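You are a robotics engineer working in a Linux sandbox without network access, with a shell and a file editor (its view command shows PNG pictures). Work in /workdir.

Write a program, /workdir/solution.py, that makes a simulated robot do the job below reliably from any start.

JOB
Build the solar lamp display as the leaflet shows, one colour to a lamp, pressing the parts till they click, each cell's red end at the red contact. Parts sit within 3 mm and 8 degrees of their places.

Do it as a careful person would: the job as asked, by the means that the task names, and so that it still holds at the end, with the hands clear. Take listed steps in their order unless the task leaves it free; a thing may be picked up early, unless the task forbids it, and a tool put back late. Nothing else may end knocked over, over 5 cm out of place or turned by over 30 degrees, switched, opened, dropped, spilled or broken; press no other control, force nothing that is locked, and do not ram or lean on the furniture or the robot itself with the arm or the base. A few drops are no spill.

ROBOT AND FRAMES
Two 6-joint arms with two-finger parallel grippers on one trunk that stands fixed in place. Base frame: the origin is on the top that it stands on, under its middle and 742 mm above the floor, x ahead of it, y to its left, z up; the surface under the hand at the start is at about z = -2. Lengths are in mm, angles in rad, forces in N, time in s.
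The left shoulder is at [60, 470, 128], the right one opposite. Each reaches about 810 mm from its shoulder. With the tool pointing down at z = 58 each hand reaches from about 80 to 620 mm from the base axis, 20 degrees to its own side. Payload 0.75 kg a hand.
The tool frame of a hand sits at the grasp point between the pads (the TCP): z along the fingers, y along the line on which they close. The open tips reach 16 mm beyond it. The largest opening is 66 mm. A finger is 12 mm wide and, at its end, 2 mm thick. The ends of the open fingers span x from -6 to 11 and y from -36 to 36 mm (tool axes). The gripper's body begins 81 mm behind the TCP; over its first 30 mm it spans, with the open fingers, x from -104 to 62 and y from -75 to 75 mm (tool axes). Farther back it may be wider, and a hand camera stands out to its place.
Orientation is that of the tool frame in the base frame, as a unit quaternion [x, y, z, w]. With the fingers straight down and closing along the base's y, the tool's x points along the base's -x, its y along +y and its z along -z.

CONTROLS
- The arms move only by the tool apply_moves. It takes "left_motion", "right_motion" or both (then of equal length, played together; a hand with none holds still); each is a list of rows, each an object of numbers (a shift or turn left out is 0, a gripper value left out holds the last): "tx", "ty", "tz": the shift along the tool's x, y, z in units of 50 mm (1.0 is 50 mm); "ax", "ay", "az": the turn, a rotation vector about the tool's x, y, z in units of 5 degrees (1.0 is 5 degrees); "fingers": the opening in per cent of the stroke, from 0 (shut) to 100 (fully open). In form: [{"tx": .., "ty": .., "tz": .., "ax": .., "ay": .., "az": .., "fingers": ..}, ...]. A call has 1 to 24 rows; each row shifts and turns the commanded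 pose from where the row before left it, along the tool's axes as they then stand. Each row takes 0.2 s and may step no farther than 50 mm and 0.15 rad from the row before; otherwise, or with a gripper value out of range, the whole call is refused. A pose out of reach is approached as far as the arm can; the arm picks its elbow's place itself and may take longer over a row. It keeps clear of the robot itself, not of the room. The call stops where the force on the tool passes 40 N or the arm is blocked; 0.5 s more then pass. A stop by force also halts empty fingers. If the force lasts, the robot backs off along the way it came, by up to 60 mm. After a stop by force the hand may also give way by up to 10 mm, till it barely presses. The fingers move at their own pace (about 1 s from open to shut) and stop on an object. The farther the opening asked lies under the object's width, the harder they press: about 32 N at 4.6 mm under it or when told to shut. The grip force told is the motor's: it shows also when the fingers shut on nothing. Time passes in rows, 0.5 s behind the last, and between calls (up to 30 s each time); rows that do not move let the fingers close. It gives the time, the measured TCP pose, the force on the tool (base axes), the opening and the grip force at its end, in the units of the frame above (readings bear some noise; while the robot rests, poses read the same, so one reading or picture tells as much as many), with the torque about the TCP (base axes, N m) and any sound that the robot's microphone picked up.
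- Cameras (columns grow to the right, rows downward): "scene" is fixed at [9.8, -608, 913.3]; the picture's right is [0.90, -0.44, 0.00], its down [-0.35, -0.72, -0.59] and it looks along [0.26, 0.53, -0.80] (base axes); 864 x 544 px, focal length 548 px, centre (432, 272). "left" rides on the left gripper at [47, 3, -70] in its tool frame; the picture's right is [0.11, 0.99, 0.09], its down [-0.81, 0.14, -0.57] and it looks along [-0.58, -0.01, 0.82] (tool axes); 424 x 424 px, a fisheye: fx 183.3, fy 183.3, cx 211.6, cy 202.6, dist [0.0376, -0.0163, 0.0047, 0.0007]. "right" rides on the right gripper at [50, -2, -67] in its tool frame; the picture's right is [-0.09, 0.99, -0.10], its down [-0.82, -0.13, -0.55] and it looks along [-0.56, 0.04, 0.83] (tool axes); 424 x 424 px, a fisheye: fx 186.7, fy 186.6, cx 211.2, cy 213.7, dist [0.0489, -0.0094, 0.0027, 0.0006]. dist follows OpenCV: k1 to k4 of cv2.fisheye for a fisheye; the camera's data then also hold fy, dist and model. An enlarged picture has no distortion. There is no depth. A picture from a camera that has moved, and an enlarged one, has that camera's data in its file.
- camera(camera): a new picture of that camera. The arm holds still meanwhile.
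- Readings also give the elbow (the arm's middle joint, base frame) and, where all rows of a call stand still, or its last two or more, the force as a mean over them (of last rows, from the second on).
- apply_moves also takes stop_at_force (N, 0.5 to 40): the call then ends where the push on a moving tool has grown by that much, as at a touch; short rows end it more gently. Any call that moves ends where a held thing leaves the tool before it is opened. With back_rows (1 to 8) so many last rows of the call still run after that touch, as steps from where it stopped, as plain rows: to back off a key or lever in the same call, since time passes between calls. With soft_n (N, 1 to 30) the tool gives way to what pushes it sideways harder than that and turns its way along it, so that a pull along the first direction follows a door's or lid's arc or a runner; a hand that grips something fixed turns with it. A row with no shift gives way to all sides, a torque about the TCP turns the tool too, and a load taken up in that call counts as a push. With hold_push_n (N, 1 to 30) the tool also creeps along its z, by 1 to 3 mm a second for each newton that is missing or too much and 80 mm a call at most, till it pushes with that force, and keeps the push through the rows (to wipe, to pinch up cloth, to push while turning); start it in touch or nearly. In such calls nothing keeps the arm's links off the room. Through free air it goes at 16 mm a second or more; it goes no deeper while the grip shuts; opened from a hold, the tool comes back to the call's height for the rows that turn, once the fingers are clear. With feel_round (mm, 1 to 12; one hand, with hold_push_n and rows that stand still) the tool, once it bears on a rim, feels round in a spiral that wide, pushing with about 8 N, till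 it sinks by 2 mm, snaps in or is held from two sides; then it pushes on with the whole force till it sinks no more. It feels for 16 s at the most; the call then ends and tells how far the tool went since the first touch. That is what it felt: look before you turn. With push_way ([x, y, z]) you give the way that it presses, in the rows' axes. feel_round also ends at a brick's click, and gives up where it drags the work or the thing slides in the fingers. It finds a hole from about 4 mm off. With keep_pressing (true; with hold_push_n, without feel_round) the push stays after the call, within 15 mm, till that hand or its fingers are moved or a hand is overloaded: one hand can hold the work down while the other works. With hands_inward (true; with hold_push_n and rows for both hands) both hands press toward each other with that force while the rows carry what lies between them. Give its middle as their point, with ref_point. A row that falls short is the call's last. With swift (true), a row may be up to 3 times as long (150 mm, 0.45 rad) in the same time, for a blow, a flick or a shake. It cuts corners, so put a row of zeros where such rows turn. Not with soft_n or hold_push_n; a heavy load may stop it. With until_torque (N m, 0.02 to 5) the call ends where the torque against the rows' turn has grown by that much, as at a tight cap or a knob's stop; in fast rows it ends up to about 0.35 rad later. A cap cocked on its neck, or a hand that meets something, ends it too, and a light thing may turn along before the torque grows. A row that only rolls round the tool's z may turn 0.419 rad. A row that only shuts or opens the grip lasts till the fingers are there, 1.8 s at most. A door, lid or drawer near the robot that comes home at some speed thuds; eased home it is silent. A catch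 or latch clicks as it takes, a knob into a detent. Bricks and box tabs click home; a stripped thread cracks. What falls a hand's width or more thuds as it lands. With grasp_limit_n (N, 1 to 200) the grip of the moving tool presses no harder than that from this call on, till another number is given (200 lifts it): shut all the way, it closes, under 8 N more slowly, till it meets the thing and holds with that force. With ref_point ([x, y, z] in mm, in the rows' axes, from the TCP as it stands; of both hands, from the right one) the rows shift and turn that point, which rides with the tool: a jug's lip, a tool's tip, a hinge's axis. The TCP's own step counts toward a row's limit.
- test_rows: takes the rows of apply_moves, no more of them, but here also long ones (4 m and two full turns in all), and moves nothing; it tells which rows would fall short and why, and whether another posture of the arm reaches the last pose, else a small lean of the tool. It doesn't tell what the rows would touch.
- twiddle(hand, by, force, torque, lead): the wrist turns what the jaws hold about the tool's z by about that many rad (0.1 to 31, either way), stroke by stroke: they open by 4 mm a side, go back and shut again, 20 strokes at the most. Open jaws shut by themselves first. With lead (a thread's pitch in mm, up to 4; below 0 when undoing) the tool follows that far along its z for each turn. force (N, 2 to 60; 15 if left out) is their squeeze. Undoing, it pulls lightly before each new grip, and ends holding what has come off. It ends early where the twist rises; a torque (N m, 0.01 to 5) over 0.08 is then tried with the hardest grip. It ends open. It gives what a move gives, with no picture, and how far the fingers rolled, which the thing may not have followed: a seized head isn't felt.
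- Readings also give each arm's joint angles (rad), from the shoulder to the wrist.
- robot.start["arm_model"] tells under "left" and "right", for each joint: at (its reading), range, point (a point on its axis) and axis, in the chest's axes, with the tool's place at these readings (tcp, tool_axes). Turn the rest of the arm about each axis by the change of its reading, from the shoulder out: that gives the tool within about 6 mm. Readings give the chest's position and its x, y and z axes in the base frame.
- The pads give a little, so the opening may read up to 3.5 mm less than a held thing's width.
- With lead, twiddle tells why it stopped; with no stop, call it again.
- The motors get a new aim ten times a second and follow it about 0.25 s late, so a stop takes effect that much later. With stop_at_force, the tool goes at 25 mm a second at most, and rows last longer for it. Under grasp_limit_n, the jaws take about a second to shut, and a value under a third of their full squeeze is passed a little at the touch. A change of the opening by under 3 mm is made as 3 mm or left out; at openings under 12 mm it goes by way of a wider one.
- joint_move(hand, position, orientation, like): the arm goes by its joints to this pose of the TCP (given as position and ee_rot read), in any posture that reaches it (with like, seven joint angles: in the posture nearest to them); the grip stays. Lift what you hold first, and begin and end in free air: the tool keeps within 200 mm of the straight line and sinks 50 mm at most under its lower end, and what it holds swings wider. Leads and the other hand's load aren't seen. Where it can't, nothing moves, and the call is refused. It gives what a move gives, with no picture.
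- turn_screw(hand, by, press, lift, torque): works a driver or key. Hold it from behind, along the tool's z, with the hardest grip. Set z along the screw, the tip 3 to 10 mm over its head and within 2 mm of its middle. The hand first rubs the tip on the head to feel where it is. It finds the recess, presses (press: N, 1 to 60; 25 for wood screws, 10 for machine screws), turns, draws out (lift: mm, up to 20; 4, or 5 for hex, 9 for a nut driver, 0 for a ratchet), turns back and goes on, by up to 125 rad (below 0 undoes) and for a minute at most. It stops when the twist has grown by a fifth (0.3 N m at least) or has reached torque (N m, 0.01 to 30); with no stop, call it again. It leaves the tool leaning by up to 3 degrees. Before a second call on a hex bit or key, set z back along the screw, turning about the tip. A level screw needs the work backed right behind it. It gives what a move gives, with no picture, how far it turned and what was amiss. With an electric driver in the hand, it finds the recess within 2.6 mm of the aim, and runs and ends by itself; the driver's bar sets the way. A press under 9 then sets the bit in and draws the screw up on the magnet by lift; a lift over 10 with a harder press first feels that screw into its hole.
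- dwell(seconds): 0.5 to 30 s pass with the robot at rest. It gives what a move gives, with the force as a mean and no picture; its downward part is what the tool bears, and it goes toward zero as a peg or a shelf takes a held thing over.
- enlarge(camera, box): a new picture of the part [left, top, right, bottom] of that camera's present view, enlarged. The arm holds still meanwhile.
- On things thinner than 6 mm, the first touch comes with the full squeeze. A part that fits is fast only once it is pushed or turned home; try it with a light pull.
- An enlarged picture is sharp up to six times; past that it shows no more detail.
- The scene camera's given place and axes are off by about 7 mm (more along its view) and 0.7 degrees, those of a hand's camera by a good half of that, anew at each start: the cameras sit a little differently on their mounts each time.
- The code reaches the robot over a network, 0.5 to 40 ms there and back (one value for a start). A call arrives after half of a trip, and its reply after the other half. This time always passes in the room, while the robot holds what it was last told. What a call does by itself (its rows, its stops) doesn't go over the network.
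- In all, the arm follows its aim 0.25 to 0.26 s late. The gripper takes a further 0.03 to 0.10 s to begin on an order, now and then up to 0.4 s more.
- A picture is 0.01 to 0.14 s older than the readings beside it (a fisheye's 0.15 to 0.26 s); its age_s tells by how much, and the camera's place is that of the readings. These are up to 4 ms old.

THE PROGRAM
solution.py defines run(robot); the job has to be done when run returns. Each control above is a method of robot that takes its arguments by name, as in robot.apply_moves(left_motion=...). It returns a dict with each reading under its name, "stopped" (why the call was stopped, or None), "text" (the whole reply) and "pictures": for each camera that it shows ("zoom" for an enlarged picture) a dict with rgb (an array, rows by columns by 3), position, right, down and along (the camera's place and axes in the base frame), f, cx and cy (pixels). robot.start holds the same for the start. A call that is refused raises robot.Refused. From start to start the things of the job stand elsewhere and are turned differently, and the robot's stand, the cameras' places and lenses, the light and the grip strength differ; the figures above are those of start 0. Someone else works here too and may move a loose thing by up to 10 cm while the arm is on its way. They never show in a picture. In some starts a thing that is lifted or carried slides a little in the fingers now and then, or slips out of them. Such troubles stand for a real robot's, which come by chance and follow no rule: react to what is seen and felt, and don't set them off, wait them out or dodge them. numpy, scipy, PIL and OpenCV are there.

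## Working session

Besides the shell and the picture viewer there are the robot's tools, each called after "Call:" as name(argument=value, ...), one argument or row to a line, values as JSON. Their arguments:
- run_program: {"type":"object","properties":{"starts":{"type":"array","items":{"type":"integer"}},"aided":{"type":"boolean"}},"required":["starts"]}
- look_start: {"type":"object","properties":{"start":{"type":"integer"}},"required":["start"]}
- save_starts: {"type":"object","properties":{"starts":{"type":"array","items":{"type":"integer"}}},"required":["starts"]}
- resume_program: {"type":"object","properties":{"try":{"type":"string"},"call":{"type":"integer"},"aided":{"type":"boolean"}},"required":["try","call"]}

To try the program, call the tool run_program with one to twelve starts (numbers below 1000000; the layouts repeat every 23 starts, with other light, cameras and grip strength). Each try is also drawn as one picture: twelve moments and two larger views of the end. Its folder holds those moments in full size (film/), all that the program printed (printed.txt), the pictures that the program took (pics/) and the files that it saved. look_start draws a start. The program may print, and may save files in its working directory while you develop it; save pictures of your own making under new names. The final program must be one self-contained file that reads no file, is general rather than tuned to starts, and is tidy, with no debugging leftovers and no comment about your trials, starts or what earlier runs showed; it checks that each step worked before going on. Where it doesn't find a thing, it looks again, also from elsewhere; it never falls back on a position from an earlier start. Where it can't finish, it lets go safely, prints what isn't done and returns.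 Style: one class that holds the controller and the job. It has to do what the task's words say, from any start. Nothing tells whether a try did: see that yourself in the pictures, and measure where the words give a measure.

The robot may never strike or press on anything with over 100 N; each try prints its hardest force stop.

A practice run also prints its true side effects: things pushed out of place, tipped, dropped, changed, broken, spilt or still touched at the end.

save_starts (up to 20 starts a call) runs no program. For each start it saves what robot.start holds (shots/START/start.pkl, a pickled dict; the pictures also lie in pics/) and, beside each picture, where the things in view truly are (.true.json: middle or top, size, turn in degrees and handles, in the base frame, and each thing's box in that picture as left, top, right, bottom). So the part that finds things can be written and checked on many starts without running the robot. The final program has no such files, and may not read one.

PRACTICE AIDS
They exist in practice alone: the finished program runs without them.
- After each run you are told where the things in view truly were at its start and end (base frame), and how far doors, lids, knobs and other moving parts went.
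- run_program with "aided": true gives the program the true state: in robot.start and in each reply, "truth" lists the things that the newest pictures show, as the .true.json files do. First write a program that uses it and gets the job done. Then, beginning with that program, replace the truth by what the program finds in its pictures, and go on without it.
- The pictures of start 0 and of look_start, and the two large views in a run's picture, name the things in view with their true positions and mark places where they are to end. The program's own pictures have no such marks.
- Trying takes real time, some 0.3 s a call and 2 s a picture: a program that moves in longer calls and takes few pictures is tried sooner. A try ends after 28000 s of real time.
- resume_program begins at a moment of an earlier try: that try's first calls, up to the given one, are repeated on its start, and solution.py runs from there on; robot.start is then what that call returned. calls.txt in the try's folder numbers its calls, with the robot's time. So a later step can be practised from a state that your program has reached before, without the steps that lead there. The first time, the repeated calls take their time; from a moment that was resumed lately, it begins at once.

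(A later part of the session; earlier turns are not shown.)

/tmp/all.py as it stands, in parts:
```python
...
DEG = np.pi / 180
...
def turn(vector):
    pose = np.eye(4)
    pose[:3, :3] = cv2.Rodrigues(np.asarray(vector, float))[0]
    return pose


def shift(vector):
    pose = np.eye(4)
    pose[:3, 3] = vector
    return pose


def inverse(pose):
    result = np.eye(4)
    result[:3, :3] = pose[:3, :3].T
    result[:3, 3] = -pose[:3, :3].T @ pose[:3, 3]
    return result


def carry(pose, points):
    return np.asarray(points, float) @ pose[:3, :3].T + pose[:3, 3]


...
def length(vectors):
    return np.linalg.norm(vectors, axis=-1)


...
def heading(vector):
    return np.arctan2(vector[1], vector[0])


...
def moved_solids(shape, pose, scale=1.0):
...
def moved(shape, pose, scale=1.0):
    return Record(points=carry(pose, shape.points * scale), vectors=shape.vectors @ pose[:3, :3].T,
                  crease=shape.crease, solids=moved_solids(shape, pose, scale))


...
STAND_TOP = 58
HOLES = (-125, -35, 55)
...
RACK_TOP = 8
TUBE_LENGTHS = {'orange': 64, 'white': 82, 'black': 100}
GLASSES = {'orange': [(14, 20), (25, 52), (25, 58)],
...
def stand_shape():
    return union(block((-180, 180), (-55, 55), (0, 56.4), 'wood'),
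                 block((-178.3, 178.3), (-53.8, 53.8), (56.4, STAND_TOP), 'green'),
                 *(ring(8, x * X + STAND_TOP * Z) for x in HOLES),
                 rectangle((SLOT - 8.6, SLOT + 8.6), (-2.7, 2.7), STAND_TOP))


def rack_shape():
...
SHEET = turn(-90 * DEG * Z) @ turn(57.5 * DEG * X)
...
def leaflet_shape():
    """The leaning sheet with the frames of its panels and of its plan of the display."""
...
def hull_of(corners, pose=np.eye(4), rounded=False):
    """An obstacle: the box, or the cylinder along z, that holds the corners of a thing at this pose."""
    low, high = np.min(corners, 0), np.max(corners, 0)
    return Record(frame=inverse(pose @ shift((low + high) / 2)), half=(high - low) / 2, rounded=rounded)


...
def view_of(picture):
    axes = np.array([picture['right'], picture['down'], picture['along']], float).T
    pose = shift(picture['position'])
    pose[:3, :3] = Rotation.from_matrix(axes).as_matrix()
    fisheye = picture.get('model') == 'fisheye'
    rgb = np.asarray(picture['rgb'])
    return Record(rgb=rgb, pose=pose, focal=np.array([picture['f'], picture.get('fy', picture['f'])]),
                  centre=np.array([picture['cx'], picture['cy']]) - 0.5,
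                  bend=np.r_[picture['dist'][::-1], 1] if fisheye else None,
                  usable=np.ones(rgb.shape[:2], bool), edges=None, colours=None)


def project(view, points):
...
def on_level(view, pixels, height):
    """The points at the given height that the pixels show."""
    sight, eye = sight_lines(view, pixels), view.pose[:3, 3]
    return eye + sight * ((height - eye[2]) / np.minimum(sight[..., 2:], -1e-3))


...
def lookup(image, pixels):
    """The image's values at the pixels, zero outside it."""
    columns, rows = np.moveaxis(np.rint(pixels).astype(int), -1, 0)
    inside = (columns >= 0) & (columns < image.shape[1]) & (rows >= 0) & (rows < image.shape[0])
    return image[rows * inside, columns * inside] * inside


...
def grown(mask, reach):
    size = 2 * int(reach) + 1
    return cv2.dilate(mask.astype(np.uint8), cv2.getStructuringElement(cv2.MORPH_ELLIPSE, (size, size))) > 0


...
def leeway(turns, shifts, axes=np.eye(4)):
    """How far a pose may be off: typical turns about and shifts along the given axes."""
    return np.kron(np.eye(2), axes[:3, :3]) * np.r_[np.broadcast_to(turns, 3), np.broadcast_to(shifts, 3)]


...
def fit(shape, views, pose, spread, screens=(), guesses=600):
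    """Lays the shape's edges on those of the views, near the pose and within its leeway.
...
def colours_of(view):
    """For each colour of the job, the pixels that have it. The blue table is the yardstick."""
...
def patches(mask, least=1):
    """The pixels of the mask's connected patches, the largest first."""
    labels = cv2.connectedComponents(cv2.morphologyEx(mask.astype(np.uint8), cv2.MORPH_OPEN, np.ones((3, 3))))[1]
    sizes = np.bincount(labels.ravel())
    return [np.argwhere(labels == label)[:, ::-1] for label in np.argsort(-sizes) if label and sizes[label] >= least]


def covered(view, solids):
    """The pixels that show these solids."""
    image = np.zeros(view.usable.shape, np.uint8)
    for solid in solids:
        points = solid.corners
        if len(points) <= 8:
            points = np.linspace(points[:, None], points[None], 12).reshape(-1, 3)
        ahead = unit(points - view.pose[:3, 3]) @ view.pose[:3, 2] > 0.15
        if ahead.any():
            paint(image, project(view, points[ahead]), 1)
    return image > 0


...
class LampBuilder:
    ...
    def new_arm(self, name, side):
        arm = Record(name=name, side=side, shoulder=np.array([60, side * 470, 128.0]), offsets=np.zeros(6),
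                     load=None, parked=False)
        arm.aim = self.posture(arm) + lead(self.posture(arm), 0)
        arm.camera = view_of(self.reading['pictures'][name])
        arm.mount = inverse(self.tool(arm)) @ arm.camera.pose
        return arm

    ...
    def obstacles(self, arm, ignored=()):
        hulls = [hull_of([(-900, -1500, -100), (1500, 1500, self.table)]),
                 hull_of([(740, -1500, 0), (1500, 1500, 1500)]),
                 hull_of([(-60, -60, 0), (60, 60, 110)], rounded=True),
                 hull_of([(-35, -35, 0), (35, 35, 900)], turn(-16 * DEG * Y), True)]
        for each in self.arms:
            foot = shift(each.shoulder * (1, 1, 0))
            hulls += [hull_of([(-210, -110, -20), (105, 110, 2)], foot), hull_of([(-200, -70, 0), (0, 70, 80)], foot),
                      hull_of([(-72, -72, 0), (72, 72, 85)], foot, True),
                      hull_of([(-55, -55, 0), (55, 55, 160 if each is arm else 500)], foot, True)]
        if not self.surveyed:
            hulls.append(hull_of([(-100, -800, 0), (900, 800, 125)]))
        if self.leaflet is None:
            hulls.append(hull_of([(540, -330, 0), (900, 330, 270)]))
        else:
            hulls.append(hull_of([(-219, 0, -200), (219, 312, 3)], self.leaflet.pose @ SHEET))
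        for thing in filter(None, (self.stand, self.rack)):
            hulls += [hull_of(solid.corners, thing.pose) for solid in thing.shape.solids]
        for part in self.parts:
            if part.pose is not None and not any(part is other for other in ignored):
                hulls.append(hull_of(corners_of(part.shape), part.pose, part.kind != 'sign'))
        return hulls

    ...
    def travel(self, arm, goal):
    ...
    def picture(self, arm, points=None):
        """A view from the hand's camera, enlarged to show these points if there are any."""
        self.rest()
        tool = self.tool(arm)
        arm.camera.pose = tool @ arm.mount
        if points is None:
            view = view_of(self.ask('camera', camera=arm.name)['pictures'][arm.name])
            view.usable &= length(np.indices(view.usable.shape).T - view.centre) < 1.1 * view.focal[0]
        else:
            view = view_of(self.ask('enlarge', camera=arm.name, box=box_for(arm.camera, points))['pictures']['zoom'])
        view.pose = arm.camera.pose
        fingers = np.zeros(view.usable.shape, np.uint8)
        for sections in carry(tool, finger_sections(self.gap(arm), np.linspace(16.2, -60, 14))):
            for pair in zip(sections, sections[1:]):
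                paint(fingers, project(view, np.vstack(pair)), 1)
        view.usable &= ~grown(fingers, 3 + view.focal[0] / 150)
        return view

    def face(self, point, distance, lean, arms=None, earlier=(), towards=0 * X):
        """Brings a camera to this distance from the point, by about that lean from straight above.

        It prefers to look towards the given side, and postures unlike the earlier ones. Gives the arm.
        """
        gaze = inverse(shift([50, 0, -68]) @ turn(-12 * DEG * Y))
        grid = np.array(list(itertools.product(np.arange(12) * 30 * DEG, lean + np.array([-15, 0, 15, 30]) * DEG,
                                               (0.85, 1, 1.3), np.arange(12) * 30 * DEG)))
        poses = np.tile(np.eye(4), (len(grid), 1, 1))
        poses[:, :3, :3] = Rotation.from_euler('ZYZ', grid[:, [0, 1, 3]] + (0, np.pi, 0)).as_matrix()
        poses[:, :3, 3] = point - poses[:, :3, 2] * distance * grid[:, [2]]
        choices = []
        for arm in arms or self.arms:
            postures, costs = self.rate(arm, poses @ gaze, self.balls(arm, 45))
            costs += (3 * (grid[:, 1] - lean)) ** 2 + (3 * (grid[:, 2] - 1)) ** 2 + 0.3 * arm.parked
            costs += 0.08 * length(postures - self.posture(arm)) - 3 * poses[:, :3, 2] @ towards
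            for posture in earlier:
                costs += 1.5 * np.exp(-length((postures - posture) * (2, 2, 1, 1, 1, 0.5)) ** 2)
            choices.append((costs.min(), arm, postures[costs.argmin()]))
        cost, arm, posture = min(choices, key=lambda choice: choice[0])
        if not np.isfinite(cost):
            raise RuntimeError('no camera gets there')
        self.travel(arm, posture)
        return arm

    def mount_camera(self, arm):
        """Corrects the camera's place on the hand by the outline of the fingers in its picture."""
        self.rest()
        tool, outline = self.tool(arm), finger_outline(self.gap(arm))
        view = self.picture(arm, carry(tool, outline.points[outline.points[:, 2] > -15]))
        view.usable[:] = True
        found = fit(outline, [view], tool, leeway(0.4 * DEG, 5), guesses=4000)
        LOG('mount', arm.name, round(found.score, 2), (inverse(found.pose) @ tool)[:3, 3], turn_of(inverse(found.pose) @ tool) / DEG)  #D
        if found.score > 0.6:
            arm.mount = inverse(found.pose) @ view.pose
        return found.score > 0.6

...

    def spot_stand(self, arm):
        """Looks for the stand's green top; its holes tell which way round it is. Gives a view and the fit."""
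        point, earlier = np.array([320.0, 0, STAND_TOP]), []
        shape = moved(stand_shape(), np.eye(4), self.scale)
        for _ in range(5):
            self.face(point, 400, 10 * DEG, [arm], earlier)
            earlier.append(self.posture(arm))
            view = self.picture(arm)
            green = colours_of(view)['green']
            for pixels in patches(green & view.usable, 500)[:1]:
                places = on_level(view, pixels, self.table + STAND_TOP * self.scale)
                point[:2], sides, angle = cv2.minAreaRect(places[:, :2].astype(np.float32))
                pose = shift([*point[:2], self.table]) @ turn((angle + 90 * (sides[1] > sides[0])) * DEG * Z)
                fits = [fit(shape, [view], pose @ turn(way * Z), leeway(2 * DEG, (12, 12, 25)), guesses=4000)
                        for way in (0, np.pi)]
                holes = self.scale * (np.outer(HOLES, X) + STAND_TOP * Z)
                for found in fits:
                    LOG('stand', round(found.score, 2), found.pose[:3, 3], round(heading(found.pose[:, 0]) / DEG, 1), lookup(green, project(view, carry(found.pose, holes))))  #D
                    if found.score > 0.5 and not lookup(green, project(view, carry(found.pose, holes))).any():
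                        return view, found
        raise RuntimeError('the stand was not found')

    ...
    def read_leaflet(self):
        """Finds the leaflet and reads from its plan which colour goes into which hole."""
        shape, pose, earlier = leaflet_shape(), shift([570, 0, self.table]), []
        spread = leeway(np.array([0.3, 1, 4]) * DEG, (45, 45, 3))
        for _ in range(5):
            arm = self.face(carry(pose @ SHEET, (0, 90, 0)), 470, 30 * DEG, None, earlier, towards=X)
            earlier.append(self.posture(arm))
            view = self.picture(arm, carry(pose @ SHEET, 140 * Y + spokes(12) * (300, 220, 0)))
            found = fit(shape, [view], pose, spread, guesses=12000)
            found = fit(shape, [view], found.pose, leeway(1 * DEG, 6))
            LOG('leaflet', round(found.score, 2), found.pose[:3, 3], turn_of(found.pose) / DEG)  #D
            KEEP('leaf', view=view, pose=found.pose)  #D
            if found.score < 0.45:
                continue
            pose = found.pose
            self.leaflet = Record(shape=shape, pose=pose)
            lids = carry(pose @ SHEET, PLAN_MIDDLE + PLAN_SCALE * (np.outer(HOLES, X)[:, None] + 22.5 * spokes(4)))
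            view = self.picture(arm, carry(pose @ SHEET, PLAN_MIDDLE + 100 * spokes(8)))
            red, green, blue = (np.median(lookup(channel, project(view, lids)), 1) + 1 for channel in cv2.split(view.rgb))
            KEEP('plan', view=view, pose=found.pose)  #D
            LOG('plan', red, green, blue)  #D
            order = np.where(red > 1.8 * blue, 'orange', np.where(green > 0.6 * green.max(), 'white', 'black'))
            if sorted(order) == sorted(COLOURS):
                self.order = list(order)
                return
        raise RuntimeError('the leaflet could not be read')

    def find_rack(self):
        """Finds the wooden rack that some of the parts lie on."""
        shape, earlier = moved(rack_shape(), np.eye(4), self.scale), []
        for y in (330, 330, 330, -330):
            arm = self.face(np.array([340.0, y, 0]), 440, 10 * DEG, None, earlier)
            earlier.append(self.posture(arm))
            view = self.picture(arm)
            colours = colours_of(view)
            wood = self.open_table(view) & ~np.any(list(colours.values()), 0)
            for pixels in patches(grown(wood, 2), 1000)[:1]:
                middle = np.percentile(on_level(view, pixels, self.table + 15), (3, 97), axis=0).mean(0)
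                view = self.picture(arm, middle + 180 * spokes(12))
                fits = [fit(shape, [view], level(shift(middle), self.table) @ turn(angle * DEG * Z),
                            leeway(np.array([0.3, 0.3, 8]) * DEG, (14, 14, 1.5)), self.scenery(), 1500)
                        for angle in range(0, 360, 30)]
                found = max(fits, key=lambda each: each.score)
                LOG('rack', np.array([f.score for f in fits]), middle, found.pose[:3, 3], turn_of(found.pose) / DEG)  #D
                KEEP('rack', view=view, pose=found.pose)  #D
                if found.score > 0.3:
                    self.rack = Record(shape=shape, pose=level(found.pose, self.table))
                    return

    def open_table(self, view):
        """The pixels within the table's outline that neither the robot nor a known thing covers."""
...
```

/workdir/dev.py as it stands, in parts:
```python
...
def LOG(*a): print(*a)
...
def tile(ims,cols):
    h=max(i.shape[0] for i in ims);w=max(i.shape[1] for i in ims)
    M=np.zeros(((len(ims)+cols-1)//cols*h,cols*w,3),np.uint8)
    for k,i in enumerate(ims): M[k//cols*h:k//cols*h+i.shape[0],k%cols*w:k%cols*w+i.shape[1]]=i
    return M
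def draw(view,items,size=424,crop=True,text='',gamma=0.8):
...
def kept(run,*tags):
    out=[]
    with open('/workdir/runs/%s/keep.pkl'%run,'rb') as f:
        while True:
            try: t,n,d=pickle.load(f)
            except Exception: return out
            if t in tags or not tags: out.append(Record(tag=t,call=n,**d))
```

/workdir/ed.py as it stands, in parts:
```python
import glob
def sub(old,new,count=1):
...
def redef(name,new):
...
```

```bash
cd /workdir && export OPENBLAS_NUM_THREADS=1 && for s in 0 1 3 4 5 6 8 10; do echo == $s; grep -E "mount|stand |adjust 16|leaflet [0-9]|plan|rack" runs/015_start$s/log.txt | cut -c1-190; done
cat > /tmp/t.py <<'EOF'
from dev import *
import glob
ims=[cv2.imread(f) for f in sorted(glob.glob('runs/015_start8/pics/*right.png'))[1:5]]
ims+=[draw(k.view,[(leaflet_shape(),k.pose)],424,False) for k in kept('015_start10','leaf')[:4]]
cv2.imwrite('v/a.png',tile(ims,4))
EOF
python /tmp/t.py
```

```text
== 0
   9.3 #4 mount right 0.87 [-0.35  1.2  -1.96] [0.08 0.12 0.07]
  11.7 #7 stand 0.63 [263.4   20.14  12.75] 91.5 [ True  True  True]
  11.7 #7 stand 0.74 [263.42  20.19  12.51] -88.5 [False False False]
  81.9 #38 mount left 0.85 [-1.3   2.66  2.17] [ 0.24 -0.12 -0.35]
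  84.3 #41 stand 0.56 [279.22  50.92  -2.78] 87.5 [ True  True  True]
  84.3 #41 stand 0.66 [279.32  50.18  -2.89] -92.5 [False False False]
 128.1 #64 adjust 16 [274.83  39.46  -1.99] -90.8 372.0 26 [ 0.14  0.25 -0.28 -0.8  -0.52 -1.7 ] [ 0.53 -0.16  0.17 -0.93 -1.92  2.14]
 133.7 #67 leaflet 0.67 [545.7  -28.62 -15.7 ] [ 0.5  -1.14 -4.  ]
 133.7 #68 plan [ 54.  195.5 163.5] [ 58. 200.  86.] [ 59. 189.  59.]
 138.4 #72 rack [0.67 0.67 0.07 0.11 0.08 0.12 0.33 0.2  0.1  0.18 0.06 0.16] [283.49 408.39  13.01] [286.86 408.39   0.03] [-0.16 -0.18 -1.97]
== 1
  11.8 #5 mount right 0.84 [ 1.34  2.09 -3.88] [ 0.46 -0.42  0.05]
  14.3 #8 stand 0.66 [ 295.62 -108.73  -39.75] 125.7 [False False False]
  74.2 #37 mount left 0.92 [-7.88  2.36  8.09] [-0.17 -0.11 -0.18]
  76.6 #40 stand 0.71 [ 285.86 -105.45  -12.49] 121.4 [False False False]
 130.4 #65 adjust 16 [ 291.13 -110.21   -2.41] 123.6 332.3 32 [-0.18  0.6  -0.7  -0.08 -0.53 -2.88] [-0.35  0.52 -0.54 -0.18  0.71  1.71]
 134.6 #68 leaflet 0.71 [616.63 -62.23  -9.8 ] [ 0.35 -0.83  4.53]
 134.6 #69 plan [ 52. 182. 161.] [ 51.  172.   74.5] [ 49.5 156.5  45. ]
 139.6 #73 rack [0.61 0.61 0.09 0.21 0.09 0.14 0.37 0.34 0.07 0.22 0.1  0.18] [340.86 219.79  12.59] [345.99 223.97  -1.12] [-0.05 -0.08  6.07]
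== 3
  11.4 #5 mount right 0.87 [-3.76  4.6   8.25] [0.04 0.08 0.18]
  13.9 #8 stand 0.59 [309.34 -35.02 -16.86] 151.9 [ True  True  True]
  13.9 #8 stand 0.66 [308.3  -34.12 -18.47] -28.2 [False False False]
  81.2 #38 mount left 0.83 [-1.3   1.27  0.81] [-0.04 -0.06 -0.15]
  83.8 #41 stand 0.6 [296.86 -38.6   -7.83] 157.4 [ True  True  True]
  83.8 #41 stand 0.67 [297.97 -39.15  -8.59] -22.6 [False False False]
 136.7 #65 adjust 16 [317.07 -33.96  -8.17] -26.6 345.4 31 [-0.54  0.02  0.17  2.15 -0.81  4.3 ] [ 0.42  0.35 -0.31 -1.05 -0.3  -1.87]
 142.4 #68 leaflet 0.65 [601.1   10.87   0.75] [-0.02 -0.18  0.88]
 142.4 #69 plan [ 55.  180.5 153. ] [ 55.  179.5  80.5] [ 50.  153.   52.5]
 147.3 #73 rack [0.25 0.18 0.09 0.19 0.07 0.12 0.28 0.12 0.09 0.17 0.11 0.11] [428.99 257.34   6.83] [410.95 246.18  -8.34] [   0.07   -0.04 -179.18]
 159.0 #78 rack [0.08 0.04 0.02 0.09 0.06 0.03 0.07 0.04 0.03 0.09 0.09 0.03] [471.61 381.12   6.83] [463.86 365.75  -8.14] [ -0.    -0.01 -89.45]
 170.0 #83 rack [0.64 0.12 0.07 0.21 0.1  0.11 0.24 0.13 0.08 0.2  0.09 0.13] [424.91 272.05   6.83] [376.24 249.36  -7.01] [ 0.09 -0.19  0.59]
== 4
  10.1 #4 mount right 0.88 [-0.81 -4.73 -3.87] [ 0.67 -0.03 -0.41]
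  12.5 #7 stand 0.61 [314.24  17.94   5.22] 92.2 [ True  True  True]
  12.5 #7 stand 0.73 [314.22  17.55   4.64] -87.8 [False False False]
  80.6 #38 mount left 0.81 [-0.15 -0.32 -1.43] [ 0.25  0.25 -0.16]
  83.1 #41 stand 0.56 [308.56  16.98  -5.94] 91.2 [ True  True  True]
  83.1 #41 stand 0.66 [308.51  16.27  -5.05] -88.7 [False False False]
 129.4 #65 adjust 16 [315.75   7.32  -7.27] -88.0 361.6 30 [-1.01  0.01  0.93  1.34 -1.85 -0.54] [ 0.58  0.34 -0.27 -1.23  1.04  0.42]
 135.6 #68 leaflet 0.51 [565.38 -15.74   2.47] [-1.78 -0.65  2.7 ]
 135.6 #69 plan [ 61. 204. 164.] [ 60.  194.5  88.5] [ 59.5 180.   60. ]
== 5
  11.4 #5 mount right 0.88 [ 0.65  4.28 -2.55] [ 0.07 -0.39  0.19]
  13.9 #8 stand 0.61 [343.67  53.93 -10.2 ] 9.2 [ True  True  True]
  13.9 #8 stand 0.68 [343.86  53.9   -9.96] -170.8 [ True False False]
  26.6 #12 stand 0.55 [340.81  50.61 -12.76] 9.5 [ True  True  True]
  26.6 #12 stand 0.65 [341.25  47.95 -10.02] -170.6 [False False False]
  88.5 #42 mount left 0.84 [ 5.42 -1.34 -6.47] [-0.19  0.14 -0.26]
  91.0 #45 stand 0.51 [374.1   31.69  -2.95] 7.0 [ True  True  True]
  91.0 #45 stand 0.57 [373.74  31.62  -3.79] -173.0 [False  True False]
 104.1 #50 stand 0.58 [370.86  36.46  -8.12] 6.1 [ True  True  True]
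 104.1 #50 stand 0.63 [370.46  36.39  -8.43] -173.9 [False False  True]
 108.1 #53 stand 0.48 [371.04  38.03  -5.3 ] 4.9 [ True  True  True]
 108.1 #53 stand 0.53 [370.61  37.76  -5.47] -175.1 [False  True  True]
 112.0 #56 stand 0.52 [363.34  26.66   8.34] 6.2 [ True  True  True]
 112.0 #56 stand 0.61 [363.87  27.57   3.47] -174.0 [False False False]
 146.5 #77 adjust 16 [343.1   28.79  -6.61] -170.6 352.8 28 [ 0.82 -0.54  0.23 -3.01  0.82 -3.69] [ 0.13 -0.01  0.26 -1.39  1.72 -0.79]
 150.3 #80 leaflet 0.64 [574.97   7.92  -2.57] [ 0.09 -0.92  1.6 ]
 150.3 #81 plan [ 51. 170. 150.] [ 53.5 177.5  77. ] [ 48.5 152.   49. ]
== 6
  12.1 #5 mount right 0.87 [-0.18 -0.32  0.41] [0.5  0.04 0.48]
  14.5 #8 stand 0.66 [391.36 -98.18  -4.61] 62.0 [False False False]
  76.0 #35 mount left 0.88 [-0.64  3.3   3.08] [ 0.19 -0.05 -0.33]
  78.6 #38 stand 0.73 [ 364.99 -100.12    3.1 ] 59.1 [False False False]
 130.9 #63 adjust 16 [380.87 -83.26  -4.41] 60.7 361.9 27 [-0.03  0.47 -0.18  1.86  0.67 -0.65] [-0.32  0.35 -0.69  1.76 -0.56  1.64]
 135.2 #66 leaflet 0.69 [601.63 -30.5   -0.87] [-0.13 -0.33  2.53]
 135.2 #67 plan [ 37.5 135.  111. ] [ 41.  142.5  64.5] [ 41.5 133.   43.5]
 140.3 #71 rack [0.66 0.67 0.09 0.19 0.1  0.14 0.29 0.24 0.12 0.19 0.11 0.19] [361.85 255.68  10.59] [362.79 258.99  -2.63] [-0.03 -0.1   1.29]
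== 8
   9.2 #4 mount right 0.9 [-5.42  1.83  5.39] [-0.17  0.   -0.07]
  11.7 #7 stand 0.56 [278.86 113.22  -6.9 ] 171.7 [ True  True  True]
  11.7 #7 stand 0.61 [276.7  114.13  -9.14] -8.4 [ True  True  True]
  22.9 #11 stand 0.49 [286.88 121.88   7.68] 170.9 [ True  True  True]
  22.9 #11 stand 0.56 [282.27 127.75  -4.9 ] -8.8 [False False  True]
  26.8 #14 stand 0.57 [290.48 117.98  -2.04] 171.5 [ True  True  True]
  26.8 #14 stand 0.58 [289.9  117.71  -1.58] -8.5 [ True  True  True]
  38.8 #18 stand 0.53 [285.13 121.4   -2.11] 172.0 [ True  True  True]
  38.8 #18 stand 0.63 [281.86 124.7   -9.92] -8.0 [False False  True]
  43.4 #21 stand 0.57 [284.96 118.85  -7.32] 171.7 [ True  True  True]
  43.4 #21 stand 0.62 [283.9  118.6   -7.19] -8.4 [ True  True  True]
    b.calibrate(); b.read_leaflet(); b.find_rack()
    raise RuntimeError('the stand was not found')
RuntimeError: the stand was not found
== 10
   9.1 #4 mount right 0.91 [-3.3   1.08 -5.32] [ 0.04 -0.05  0.28]
  11.6 #7 stand 0.58 [309.78  80.08 -33.25] 90.7 [ True  True  True]
  11.6 #7 stand 0.7 [309.87  80.   -33.61] -89.3 [False False False]
  74.0 #36 mount left 0.84 [ 2.03 -0.55 -0.  ] [ 0.01  0.08 -0.34]
  76.5 #39 stand 0.55 [294.18  58.82  -4.13] 92.4 [ True  True  True]
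  76.5 #39 stand 0.63 [294.43  59.17  -4.23] -87.7 [False False False]
 120.5 #63 adjust 16 [317.65  67.16  -4.84] -89.2 331.9 33 [-1.67  0.86 -0.21  4.04 -0.67  1.97] [ 0.56  0.31 -0.05 -1.45 -0.27 -0.08]
 126.4 #66 leaflet 0.4 [604.51  81.26  -7.16] [ 0.26 -0.09 -1.29]
 138.6 #70 leaflet 0.44 [603.36  84.37  -5.99] [ 0.25  0.22 -1.61]
 142.7 #73 leaflet 0.4 [604.6   81.4   -5.52] [ 0.35  0.02 -2.69]
 158.5 #78 leaflet 0.37 [605.28  87.16  -2.91] [ 0.01  0.51 -1.52]
 170.7 #82 leaflet 0.37 [603.75  85.78  -3.7 ] [ 0.22  0.65 -1.56]
    b.calibrate(); b.read_leaflet(); b.find_rack()
```

View /workdir/v/a.png

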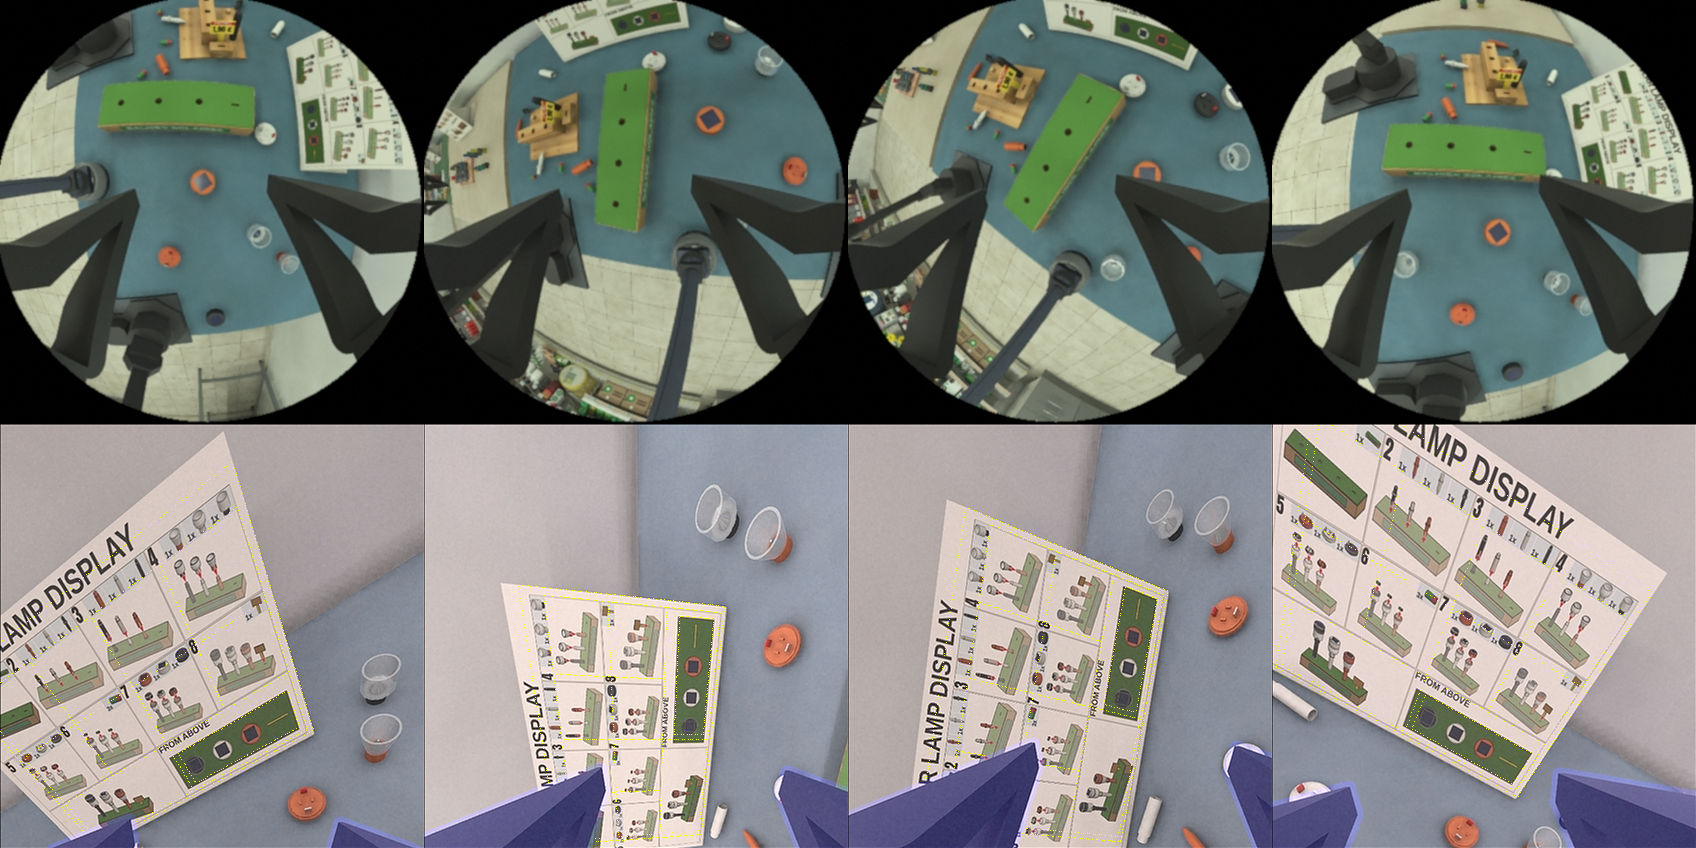

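```bash
cd /workdir && export OPENBLAS_NUM_THREADS=1 && cat > /tmp/t.py <<'EOF'
from dev import *
# colour statistics: fingers (neutral?), table, wood, stand green, leaflet white
def lc(p): 
    r,g,b=np.log(np.median(p.reshape(-1,3),0)+6); return np.array([r-g,b-g,(r+g+b)/3])
for run in ['014_start2']+['015_start%d'%s for s in (0,1,3,4,5,6,8,10)]:
  for name in ('left','right'):
    K=[k for k in kept(run,'cal') if k.name==name and k.f.score>.5]
    if not K: continue
    F=[];T=[];G=[];W=[]
    for k in K:
        v=k.view; circ=length(np.indices(v.usable.shape).T - v.centre) < 1.0 * v.focal[0]
        fm=cv2.erode((~v.usable&circ).astype(np.uint8),np.ones((13,13)))>0; F.append(lc(v.rgb[fm]))
        T.append(lc(v.rgb[colours_of(v)['table']&v.usable]))
        sh=moved(stand_shape(),k.f.pose,k.s); top=covered(v,sh.solids[1:]); G.append(lc(v.rgb[top&v.usable])); side=covered(v,sh.solids[:1])&~grown(top,2)&v.usable
        if side.sum()>300: W.append(lc(v.rgb[side]))
    print(run[4:],name[0],'fing',np.median(F,0),np.std(F,0),'table',np.median(T,0),np.std(T,0),'green',np.median(G,0),'wood',np.median(W,0))
EOF
python /tmp/t.py
```

```text
start2 l fing [-0.05 -0.05  3.98] [0.01 0.01 0.04] table [-0.15  0.14  4.99] [0.   0.   0.02] green [-0.39 -0.61  4.65] wood [-0.12 -0.23  4.51]
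start2 r fing [0.  0.  3.9] [0.01 0.01 0.05] table [-0.09  0.19  4.9 ] [0.   0.   0.05] green [-0.3  -0.53  4.57] wood [-0.03 -0.15  4.46]
start0 l fing [-0.03  0.07  3.88] [0.01 0.01 0.05] table [-0.21  0.18  4.86] [0.   0.01 0.04] green [-0.34 -0.46  4.75] wood [-0.08 -0.1   4.73]
start0 r fing [-0.06 -0.04  3.86] [0.01 0.01 0.04] table [-0.25  0.1   4.75] [0.   0.01 0.03] green [-0.41 -0.56  4.62] wood [-0.04 -0.23  4.57]
start1 l fing [-0.02 -0.02  3.93] [0.01 0.01 0.06] table [-0.15  0.08  4.95] [0.   0.   0.04] green [-0.34 -0.51  4.62] wood [ 0.02 -0.13  4.59]
start1 r fing [-0.02  0.01  3.87] [0.01 0.01 0.08] table [-0.17  0.09  4.94] [0.   0.   0.04] green [-0.33 -0.55  4.59] wood [ 0.16 -0.18  4.56]
start3 l fing [ 0.   -0.04  3.97] [0.01 0.01 0.04] table [-0.16  0.02  4.84] [0.   0.   0.02] green [-0.33 -0.58  4.76] wood [ 0.14 -0.19  4.65]
start3 r fing [-0.02 -0.04  3.93] [0.01 0.01 0.06] table [-0.16  0.03  4.78] [0.   0.   0.05] green [-0.37 -0.59  4.66] wood [-0.1  -0.18  4.52]
start4 l fing [ 0.04 -0.02  3.95] [0.01 0.01 0.06] table [nan nan nan] [nan nan nan] green [-0.28 -0.63  4.63] wood [ 0.03 -0.23  4.53]
start4 r fing [0.06 0.   3.93] [0.01 0.01 0.08] table [nan nan nan] [nan nan nan] green [-0.31 -0.64  4.65] wood [ 0.04 -0.25  4.49]
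start5 l fing [ 0.04 -0.04  3.74] [0.01 0.01 0.06] table [nan nan nan] [nan nan nan] green [-0.33 -0.66  4.41] wood [ 0.   -0.23  4.27]
start5 r fing [-0.09  0.06  3.9 ] [0.01 0.01 0.06] table [-0.24  0.12  4.82] [0.   0.   0.03] green [-0.5  -0.55  4.58] wood [ 0.09 -0.24  4.61]
start6 l fing [0.   0.05 3.59] [0.01 0.01 0.07] table [-0.19  0.15  4.72] [0.   0.   0.05] green [-0.36 -0.6   4.3 ] wood [ 0.06 -0.03  4.28]
start6 r fing [-0.12  0.    4.01] [0.01 0.01 0.07] table [-0.29  0.06  5.03] [0.   0.   0.05] green [-0.44 -0.59  4.67] wood [-0.05 -0.18  4.68]
start10 l fing [-0.06 -0.04  3.83] [0.01 0.01 0.06] table [-0.15  0.06  4.84] [0.   0.   0.05] green [-0.35 -0.49  4.57] wood [-0.07 -0.17  4.48]
start10 r fing [-0.08 -0.04  3.91] [0.01 0.01 0.06] table [-0.18  0.09  4.91] [0.   0.   0.04] green [-0.42 -0.54  4.63] wood [-0.13 -0.18  4.56]
numpy/_core/fromnumeric.py:3860: RuntimeWarning: Mean of empty slice.
  return _methods._mean(a, axis=axis, dtype=dtype,
numpy/_core/_methods.py:136: RuntimeWarning: invalid value encountered in divide
  ret = um.true_divide(
```

```bash
cd /workdir && export OPENBLAS_NUM_THREADS=1 && cat > /tmp/e.py <<'EOF'
from ed import *
redef('colours_of','''def shades_of(view):
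    """How red, how blue and how light the pixels are, as logarithms. The grey fingers are the yardstick."""
    image = np.log(cv2.GaussianBlur(view.rgb.astype(np.float32), (0, 0), 0.9) + 6) - view.grey
    red, green, blue = np.moveaxis(image, -1, 0)
    return red - green, blue - green, (red + green + blue) / 3


def colours_of(view):
    """For each colour of the job, the pixels that may have it."""
    if view.colours is not None:
        return view.colours
    warm, cool, light = shades_of(view)
    bluish = (cool - warm > 0.13) & (cool > -0.05) & (warm < -0.04) & (light > 0.4)
    tint, level = (np.median(x[bluish]) for x in (cool - warm, light)) if bluish.mean() > 0.1 else (0.25, 1.0)
    light, tint = light - level, (cool - warm) / tint
    plain = (cool > -0.18) & (warm < 0.15) & (cool - warm > -0.22)
    grey = plain & (tint < 0.5)
    view.colours = {
        'orange': (warm > 0.38) & (cool < -0.3 * warm),
        'red': (warm > 0.4) & (cool >= -0.4 * warm),
        'green': (warm < -0.15) & (cool < -0.17),
        'yellow': (np.abs(warm) < 0.17) & (cool < -0.5),
        'wood': (warm > 0.06) & (warm < 0.38) & (cool < -0.2),
        'white': grey & (light > -0.15),
        'black': grey & (light < -0.1),
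        'glass': plain & (light > 0.1) & (tint < 0.75),
        'panel': (cool > 0.08) & (warm > -0.4 * cool) & (light < 0),
        'table': bluish & ~grey}
    return view.colours
''')
sub("edges=None, colours=None)","grey=3.9, edges=None, colours=None)")
sub('''        view.usable &= ~grown(fingers, 3 + view.focal[0] / 150)
''','''        if arm.grey is None:
            arm.grey = np.log(np.median(view.rgb[view.usable & ~grown(fingers == 0, 6)], 0) + 6)
        view.grey = arm.grey
        view.usable &= ~grown(fingers, 3 + view.focal[0] / 150)
''')
sub("load=None, parked=False)","grey=3.9, load=None, parked=False)")
sub('''            arm.mount = inverse(found.pose) @ view.pose
''','''            arm.mount, arm.grey = inverse(found.pose) @ view.pose, None
''')
redef('spot_stand','''    def spot_stand(self, arm):
        """Looks for the stand's green top; its dark holes tell which way round it is. Gives a view and the fit."""
        point, earlier = np.array([320.0, 0, STAND_TOP]), []
        shape = moved(stand_shape(), np.eye(4), self.scale)
        holes = self.scale * (np.outer(HOLES, X) + STAND_TOP * Z)
        for _ in range(5):
            self.face(point, 400, 10 * DEG, [arm], earlier)
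            view = self.picture(arm)
            for pixels in patches(colours_of(view)['green'] & view.usable, 500)[:1]:
                point, angle = lie_of(on_level(view, pixels, self.table + holes[0, 2]))
                fits = [fit(shape, [view], level(shift(point), self.table) @ turn(way * Z),
                            leeway(2 * DEG, (12, 12, 25)), guesses=4000) for way in (angle, angle + np.pi)]
                light = [np.median(lookup(shades_of(view)[2], project(view, carry(f.pose, holes)))) for f in fits]
                found = fits[np.argmin(light)]
                LOG('stand', round(found.score, 2), found.pose[:3, 3], round(heading(found.pose[:, 0]) / DEG, 1), np.array(light))  #D
                if found.score > 0.5 and np.ptp(light) > 0.25:
                    return view, found
        raise RuntimeError('the stand was not found')
''')
sub('''def covered(view, solids):''','''def lie_of(places):
    """The middle of places on a level, and the heading of their long side."""
    middle, sides, angle = cv2.minAreaRect(places[:, :2].astype(np.float32))
    return np.r_[middle, places[0, 2]], (angle + 90 * (sides[1] > sides[0])) * DEG


def covered(view, solids):''')
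# face() now notes the posture in `earlier` itself
import re,glob
for f in glob.glob('src/64*.py'):
    s=open(f).read(); s=re.sub(r' +earlier.append\(self.posture\(arm\)\)\n','',s); open(f,'w').write(s)
sub("arms=None, earlier=(), towards=0 * X):","arms, earlier, towards=0 * X):")
sub("It prefers to look towards the given side, and postures unlike the earlier ones. Gives the arm.","It prefers to look towards the given side, and a posture unlike the earlier ones, to which it is added.\n        Gives the arm.")
sub('''        self.travel(arm, posture)
        return arm
''','''        earlier.append(posture)
        self.travel(arm, posture)
        return arm
''')
sub("for arm in arms or self.arms:","for arm in arms:")
sub(", None, earlier",", self.arms, earlier",2)
sub("spread = leeway(np.array([0.3, 1, 4]) * DEG, (45, 45, 3))","spread = leeway(np.array([0.3, 1, 4]) * DEG, (45, 45, 10))")
sub('''            found = fit(shape, [view], found.pose, leeway(1 * DEG, 6))
''','''            found = fit(shape, [view], found.pose, leeway(1 * DEG, 12), guesses=6000)
''')
sub('''            self.leaflet = Record(shape=shape, pose=pose)
''','''            eye = view.pose[:3, 3]
            size = (eye[2] - self.table) / (eye[2] - pose[2, 3])
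            self.leaflet = Record(shape=moved(shape, np.eye(4), size),
                                  pose=shift((size - 1) * (pose[:3, 3] - eye)) @ pose, size=size)
''')
sub("hull_of([(-219, 0, -200), (219, 312, 3)], self.leaflet.pose @ SHEET)","hull_of(self.leaflet.size * np.array([(-219, 0, -200), (219, 312, 3)]),\n                                 self.leaflet.pose @ SHEET)")
sub('''            colours = colours_of(view)
            wood = self.open_table(view) & ~np.any(list(colours.values()), 0)
            for pixels in patches(grown(wood, 2), 1000)[:1]:''','''            for pixels in patches(grown(self.open_table(view) & colours_of(view)['wood'], 2), 1000)[:1]:''')
sub("if found.score > 0.3:\n                    self.rack","if found.score > 0.45:\n                    self.rack")
sub('''TUBE_LENGTHS =''','''# How far a loose part's z axis may lean from upright, in degrees.
ATTITUDES = {'spike': (83, 0), 'tube': (90, 0, 180), 'lens': (0, 180, 76), 'head': (0, 180), 'cell': (90, 0, 180),
             'lid': (0, 180), 'sign': (0, 90)}
TUBE_LENGTHS =''')
open('src/47_parts.py','w').write('''

# ---------------------------------------------------------------- parts in pictures

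def likeness(view, shape, pose, screens):
    """The share of the shape's picture that has the colours it should have."""
    solids = sorted(moved_solids(shape, pose), key=lambda solid: length(solid.corners.mean(0) - view.pose[:3, 3]))
    free, shares = view.usable & ~covered(view, screens), [[]]
    for solid in solids:
        pixels = covered(view, [solid]) & free
        if solid.colour != 'glass':
            free &= ~pixels
        if solid.colour:
            shares.append(colours_of(view)[solid.colour][pixels])
    shares = np.concatenate(shares)
    return shares.mean() if len(shares) else 0


def right_way_round(kind, view, pose, scale):
    """Turns a head by its red contact, and a lid by the stripes on its panel, which run along its y axis."""
    warm, _, light = shades_of(view)
    if kind == 'head':
        contact = np.array(list(itertools.product([16], (-3, 0, 3), (20, 23, 26)))) * scale
        options = [pose, pose @ turn(np.pi * Z)]
        return max(options, key=lambda each: lookup(warm, project(view, carry(each, contact))).mean())
    if kind == 'lid':
        grid = np.stack(np.broadcast_arrays(*np.ogrid[-14:14:80j, -14:14:80j], 23.3), -1) * scale
        options = [pose, pose @ turn(np.pi / 2 * Z)]
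        pixels = [project(view, carry(each, grid)) for each in options]
        steps = [np.diff(lookup(light, p), axis=0) * lookup(view.usable, p)[1:] for p in pixels]
        return options[np.argmax([np.abs(step.mean(1)).sum() for step in steps])]
    return pose
''')
EOF
python /tmp/e.py
cat > i1.py <<'EOF'
from dev import *
def world(run):
    b=LampBuilder.__new__(LampBuilder); K=kept(run); w=[k for k in K if k.tag=='world'][0]; b.scale=w.scale; b.table=w.table
    b.stand=Record(shape=moved(stand_shape(),np.eye(4),w.scale),pose=w.stand); b.leaflet=Record(shape=leaflet_shape(),pose=w.leaflet,size=1)
    b.rack=None if w.rack is None else Record(shape=moved(rack_shape(),np.eye(4),w.scale),pose=w.rack); b.parts=[]
    b.arms=[Record(name=n,side=s,shoulder=np.array([60,s*470,128.])) for n,s in (('left',1),('right',-1))]
    G={}
    for k in K:
        if k.tag=='cal' and k.name not in G:
            v=k.view; circ=length(np.indices(v.usable.shape).T - v.centre) < 1.0 * v.focal[0]
            G[k.name]=np.log(np.median(v.rgb[cv2.erode((~v.usable&circ).astype(np.uint8),np.ones((13,13)))>0],0)+6)
        if k.tag=='tile': name=k.name
        if k.tag in('tile','seed'): k.view.grey=G[name]
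    return b,[k for k in K if k.tag in('tile','seed')]
PAL={'table':(90,60,30),'wood':(80,130,160),'glass':(255,200,150),'white':(255,255,255),'black':(0,0,0),'orange':(0,140,255),'red':(0,0,255),'green':(0,200,0),'yellow':(0,255,255),'panel':(255,0,150)}
def cmap(v):
    im=np.full(v.rgb.shape,128,np.uint8)
    for c,p in PAL.items(): im[colours_of(v)[c]]=p
    return im
if __name__=='__main__':
    ims=[]
    for s,ids in ((0,(3,6)),(3,(2,12)),(4,(2,7)),(5,(16,6)),(6,(3,9)),(1,(17,7))):
        b,K=world('015_start%d'%s); T=[k for k in K if k.tag=='tile']
        for i in ids: ims+=[draw(T[i].view,[],320,False),cv2.resize(cmap(T[i].view),(320,320),interpolation=cv2.INTER_AREA)]
    cv2.imwrite('v/a.png',tile(ims,6))
EOF
python i1.py
```

```text
(no output)
```

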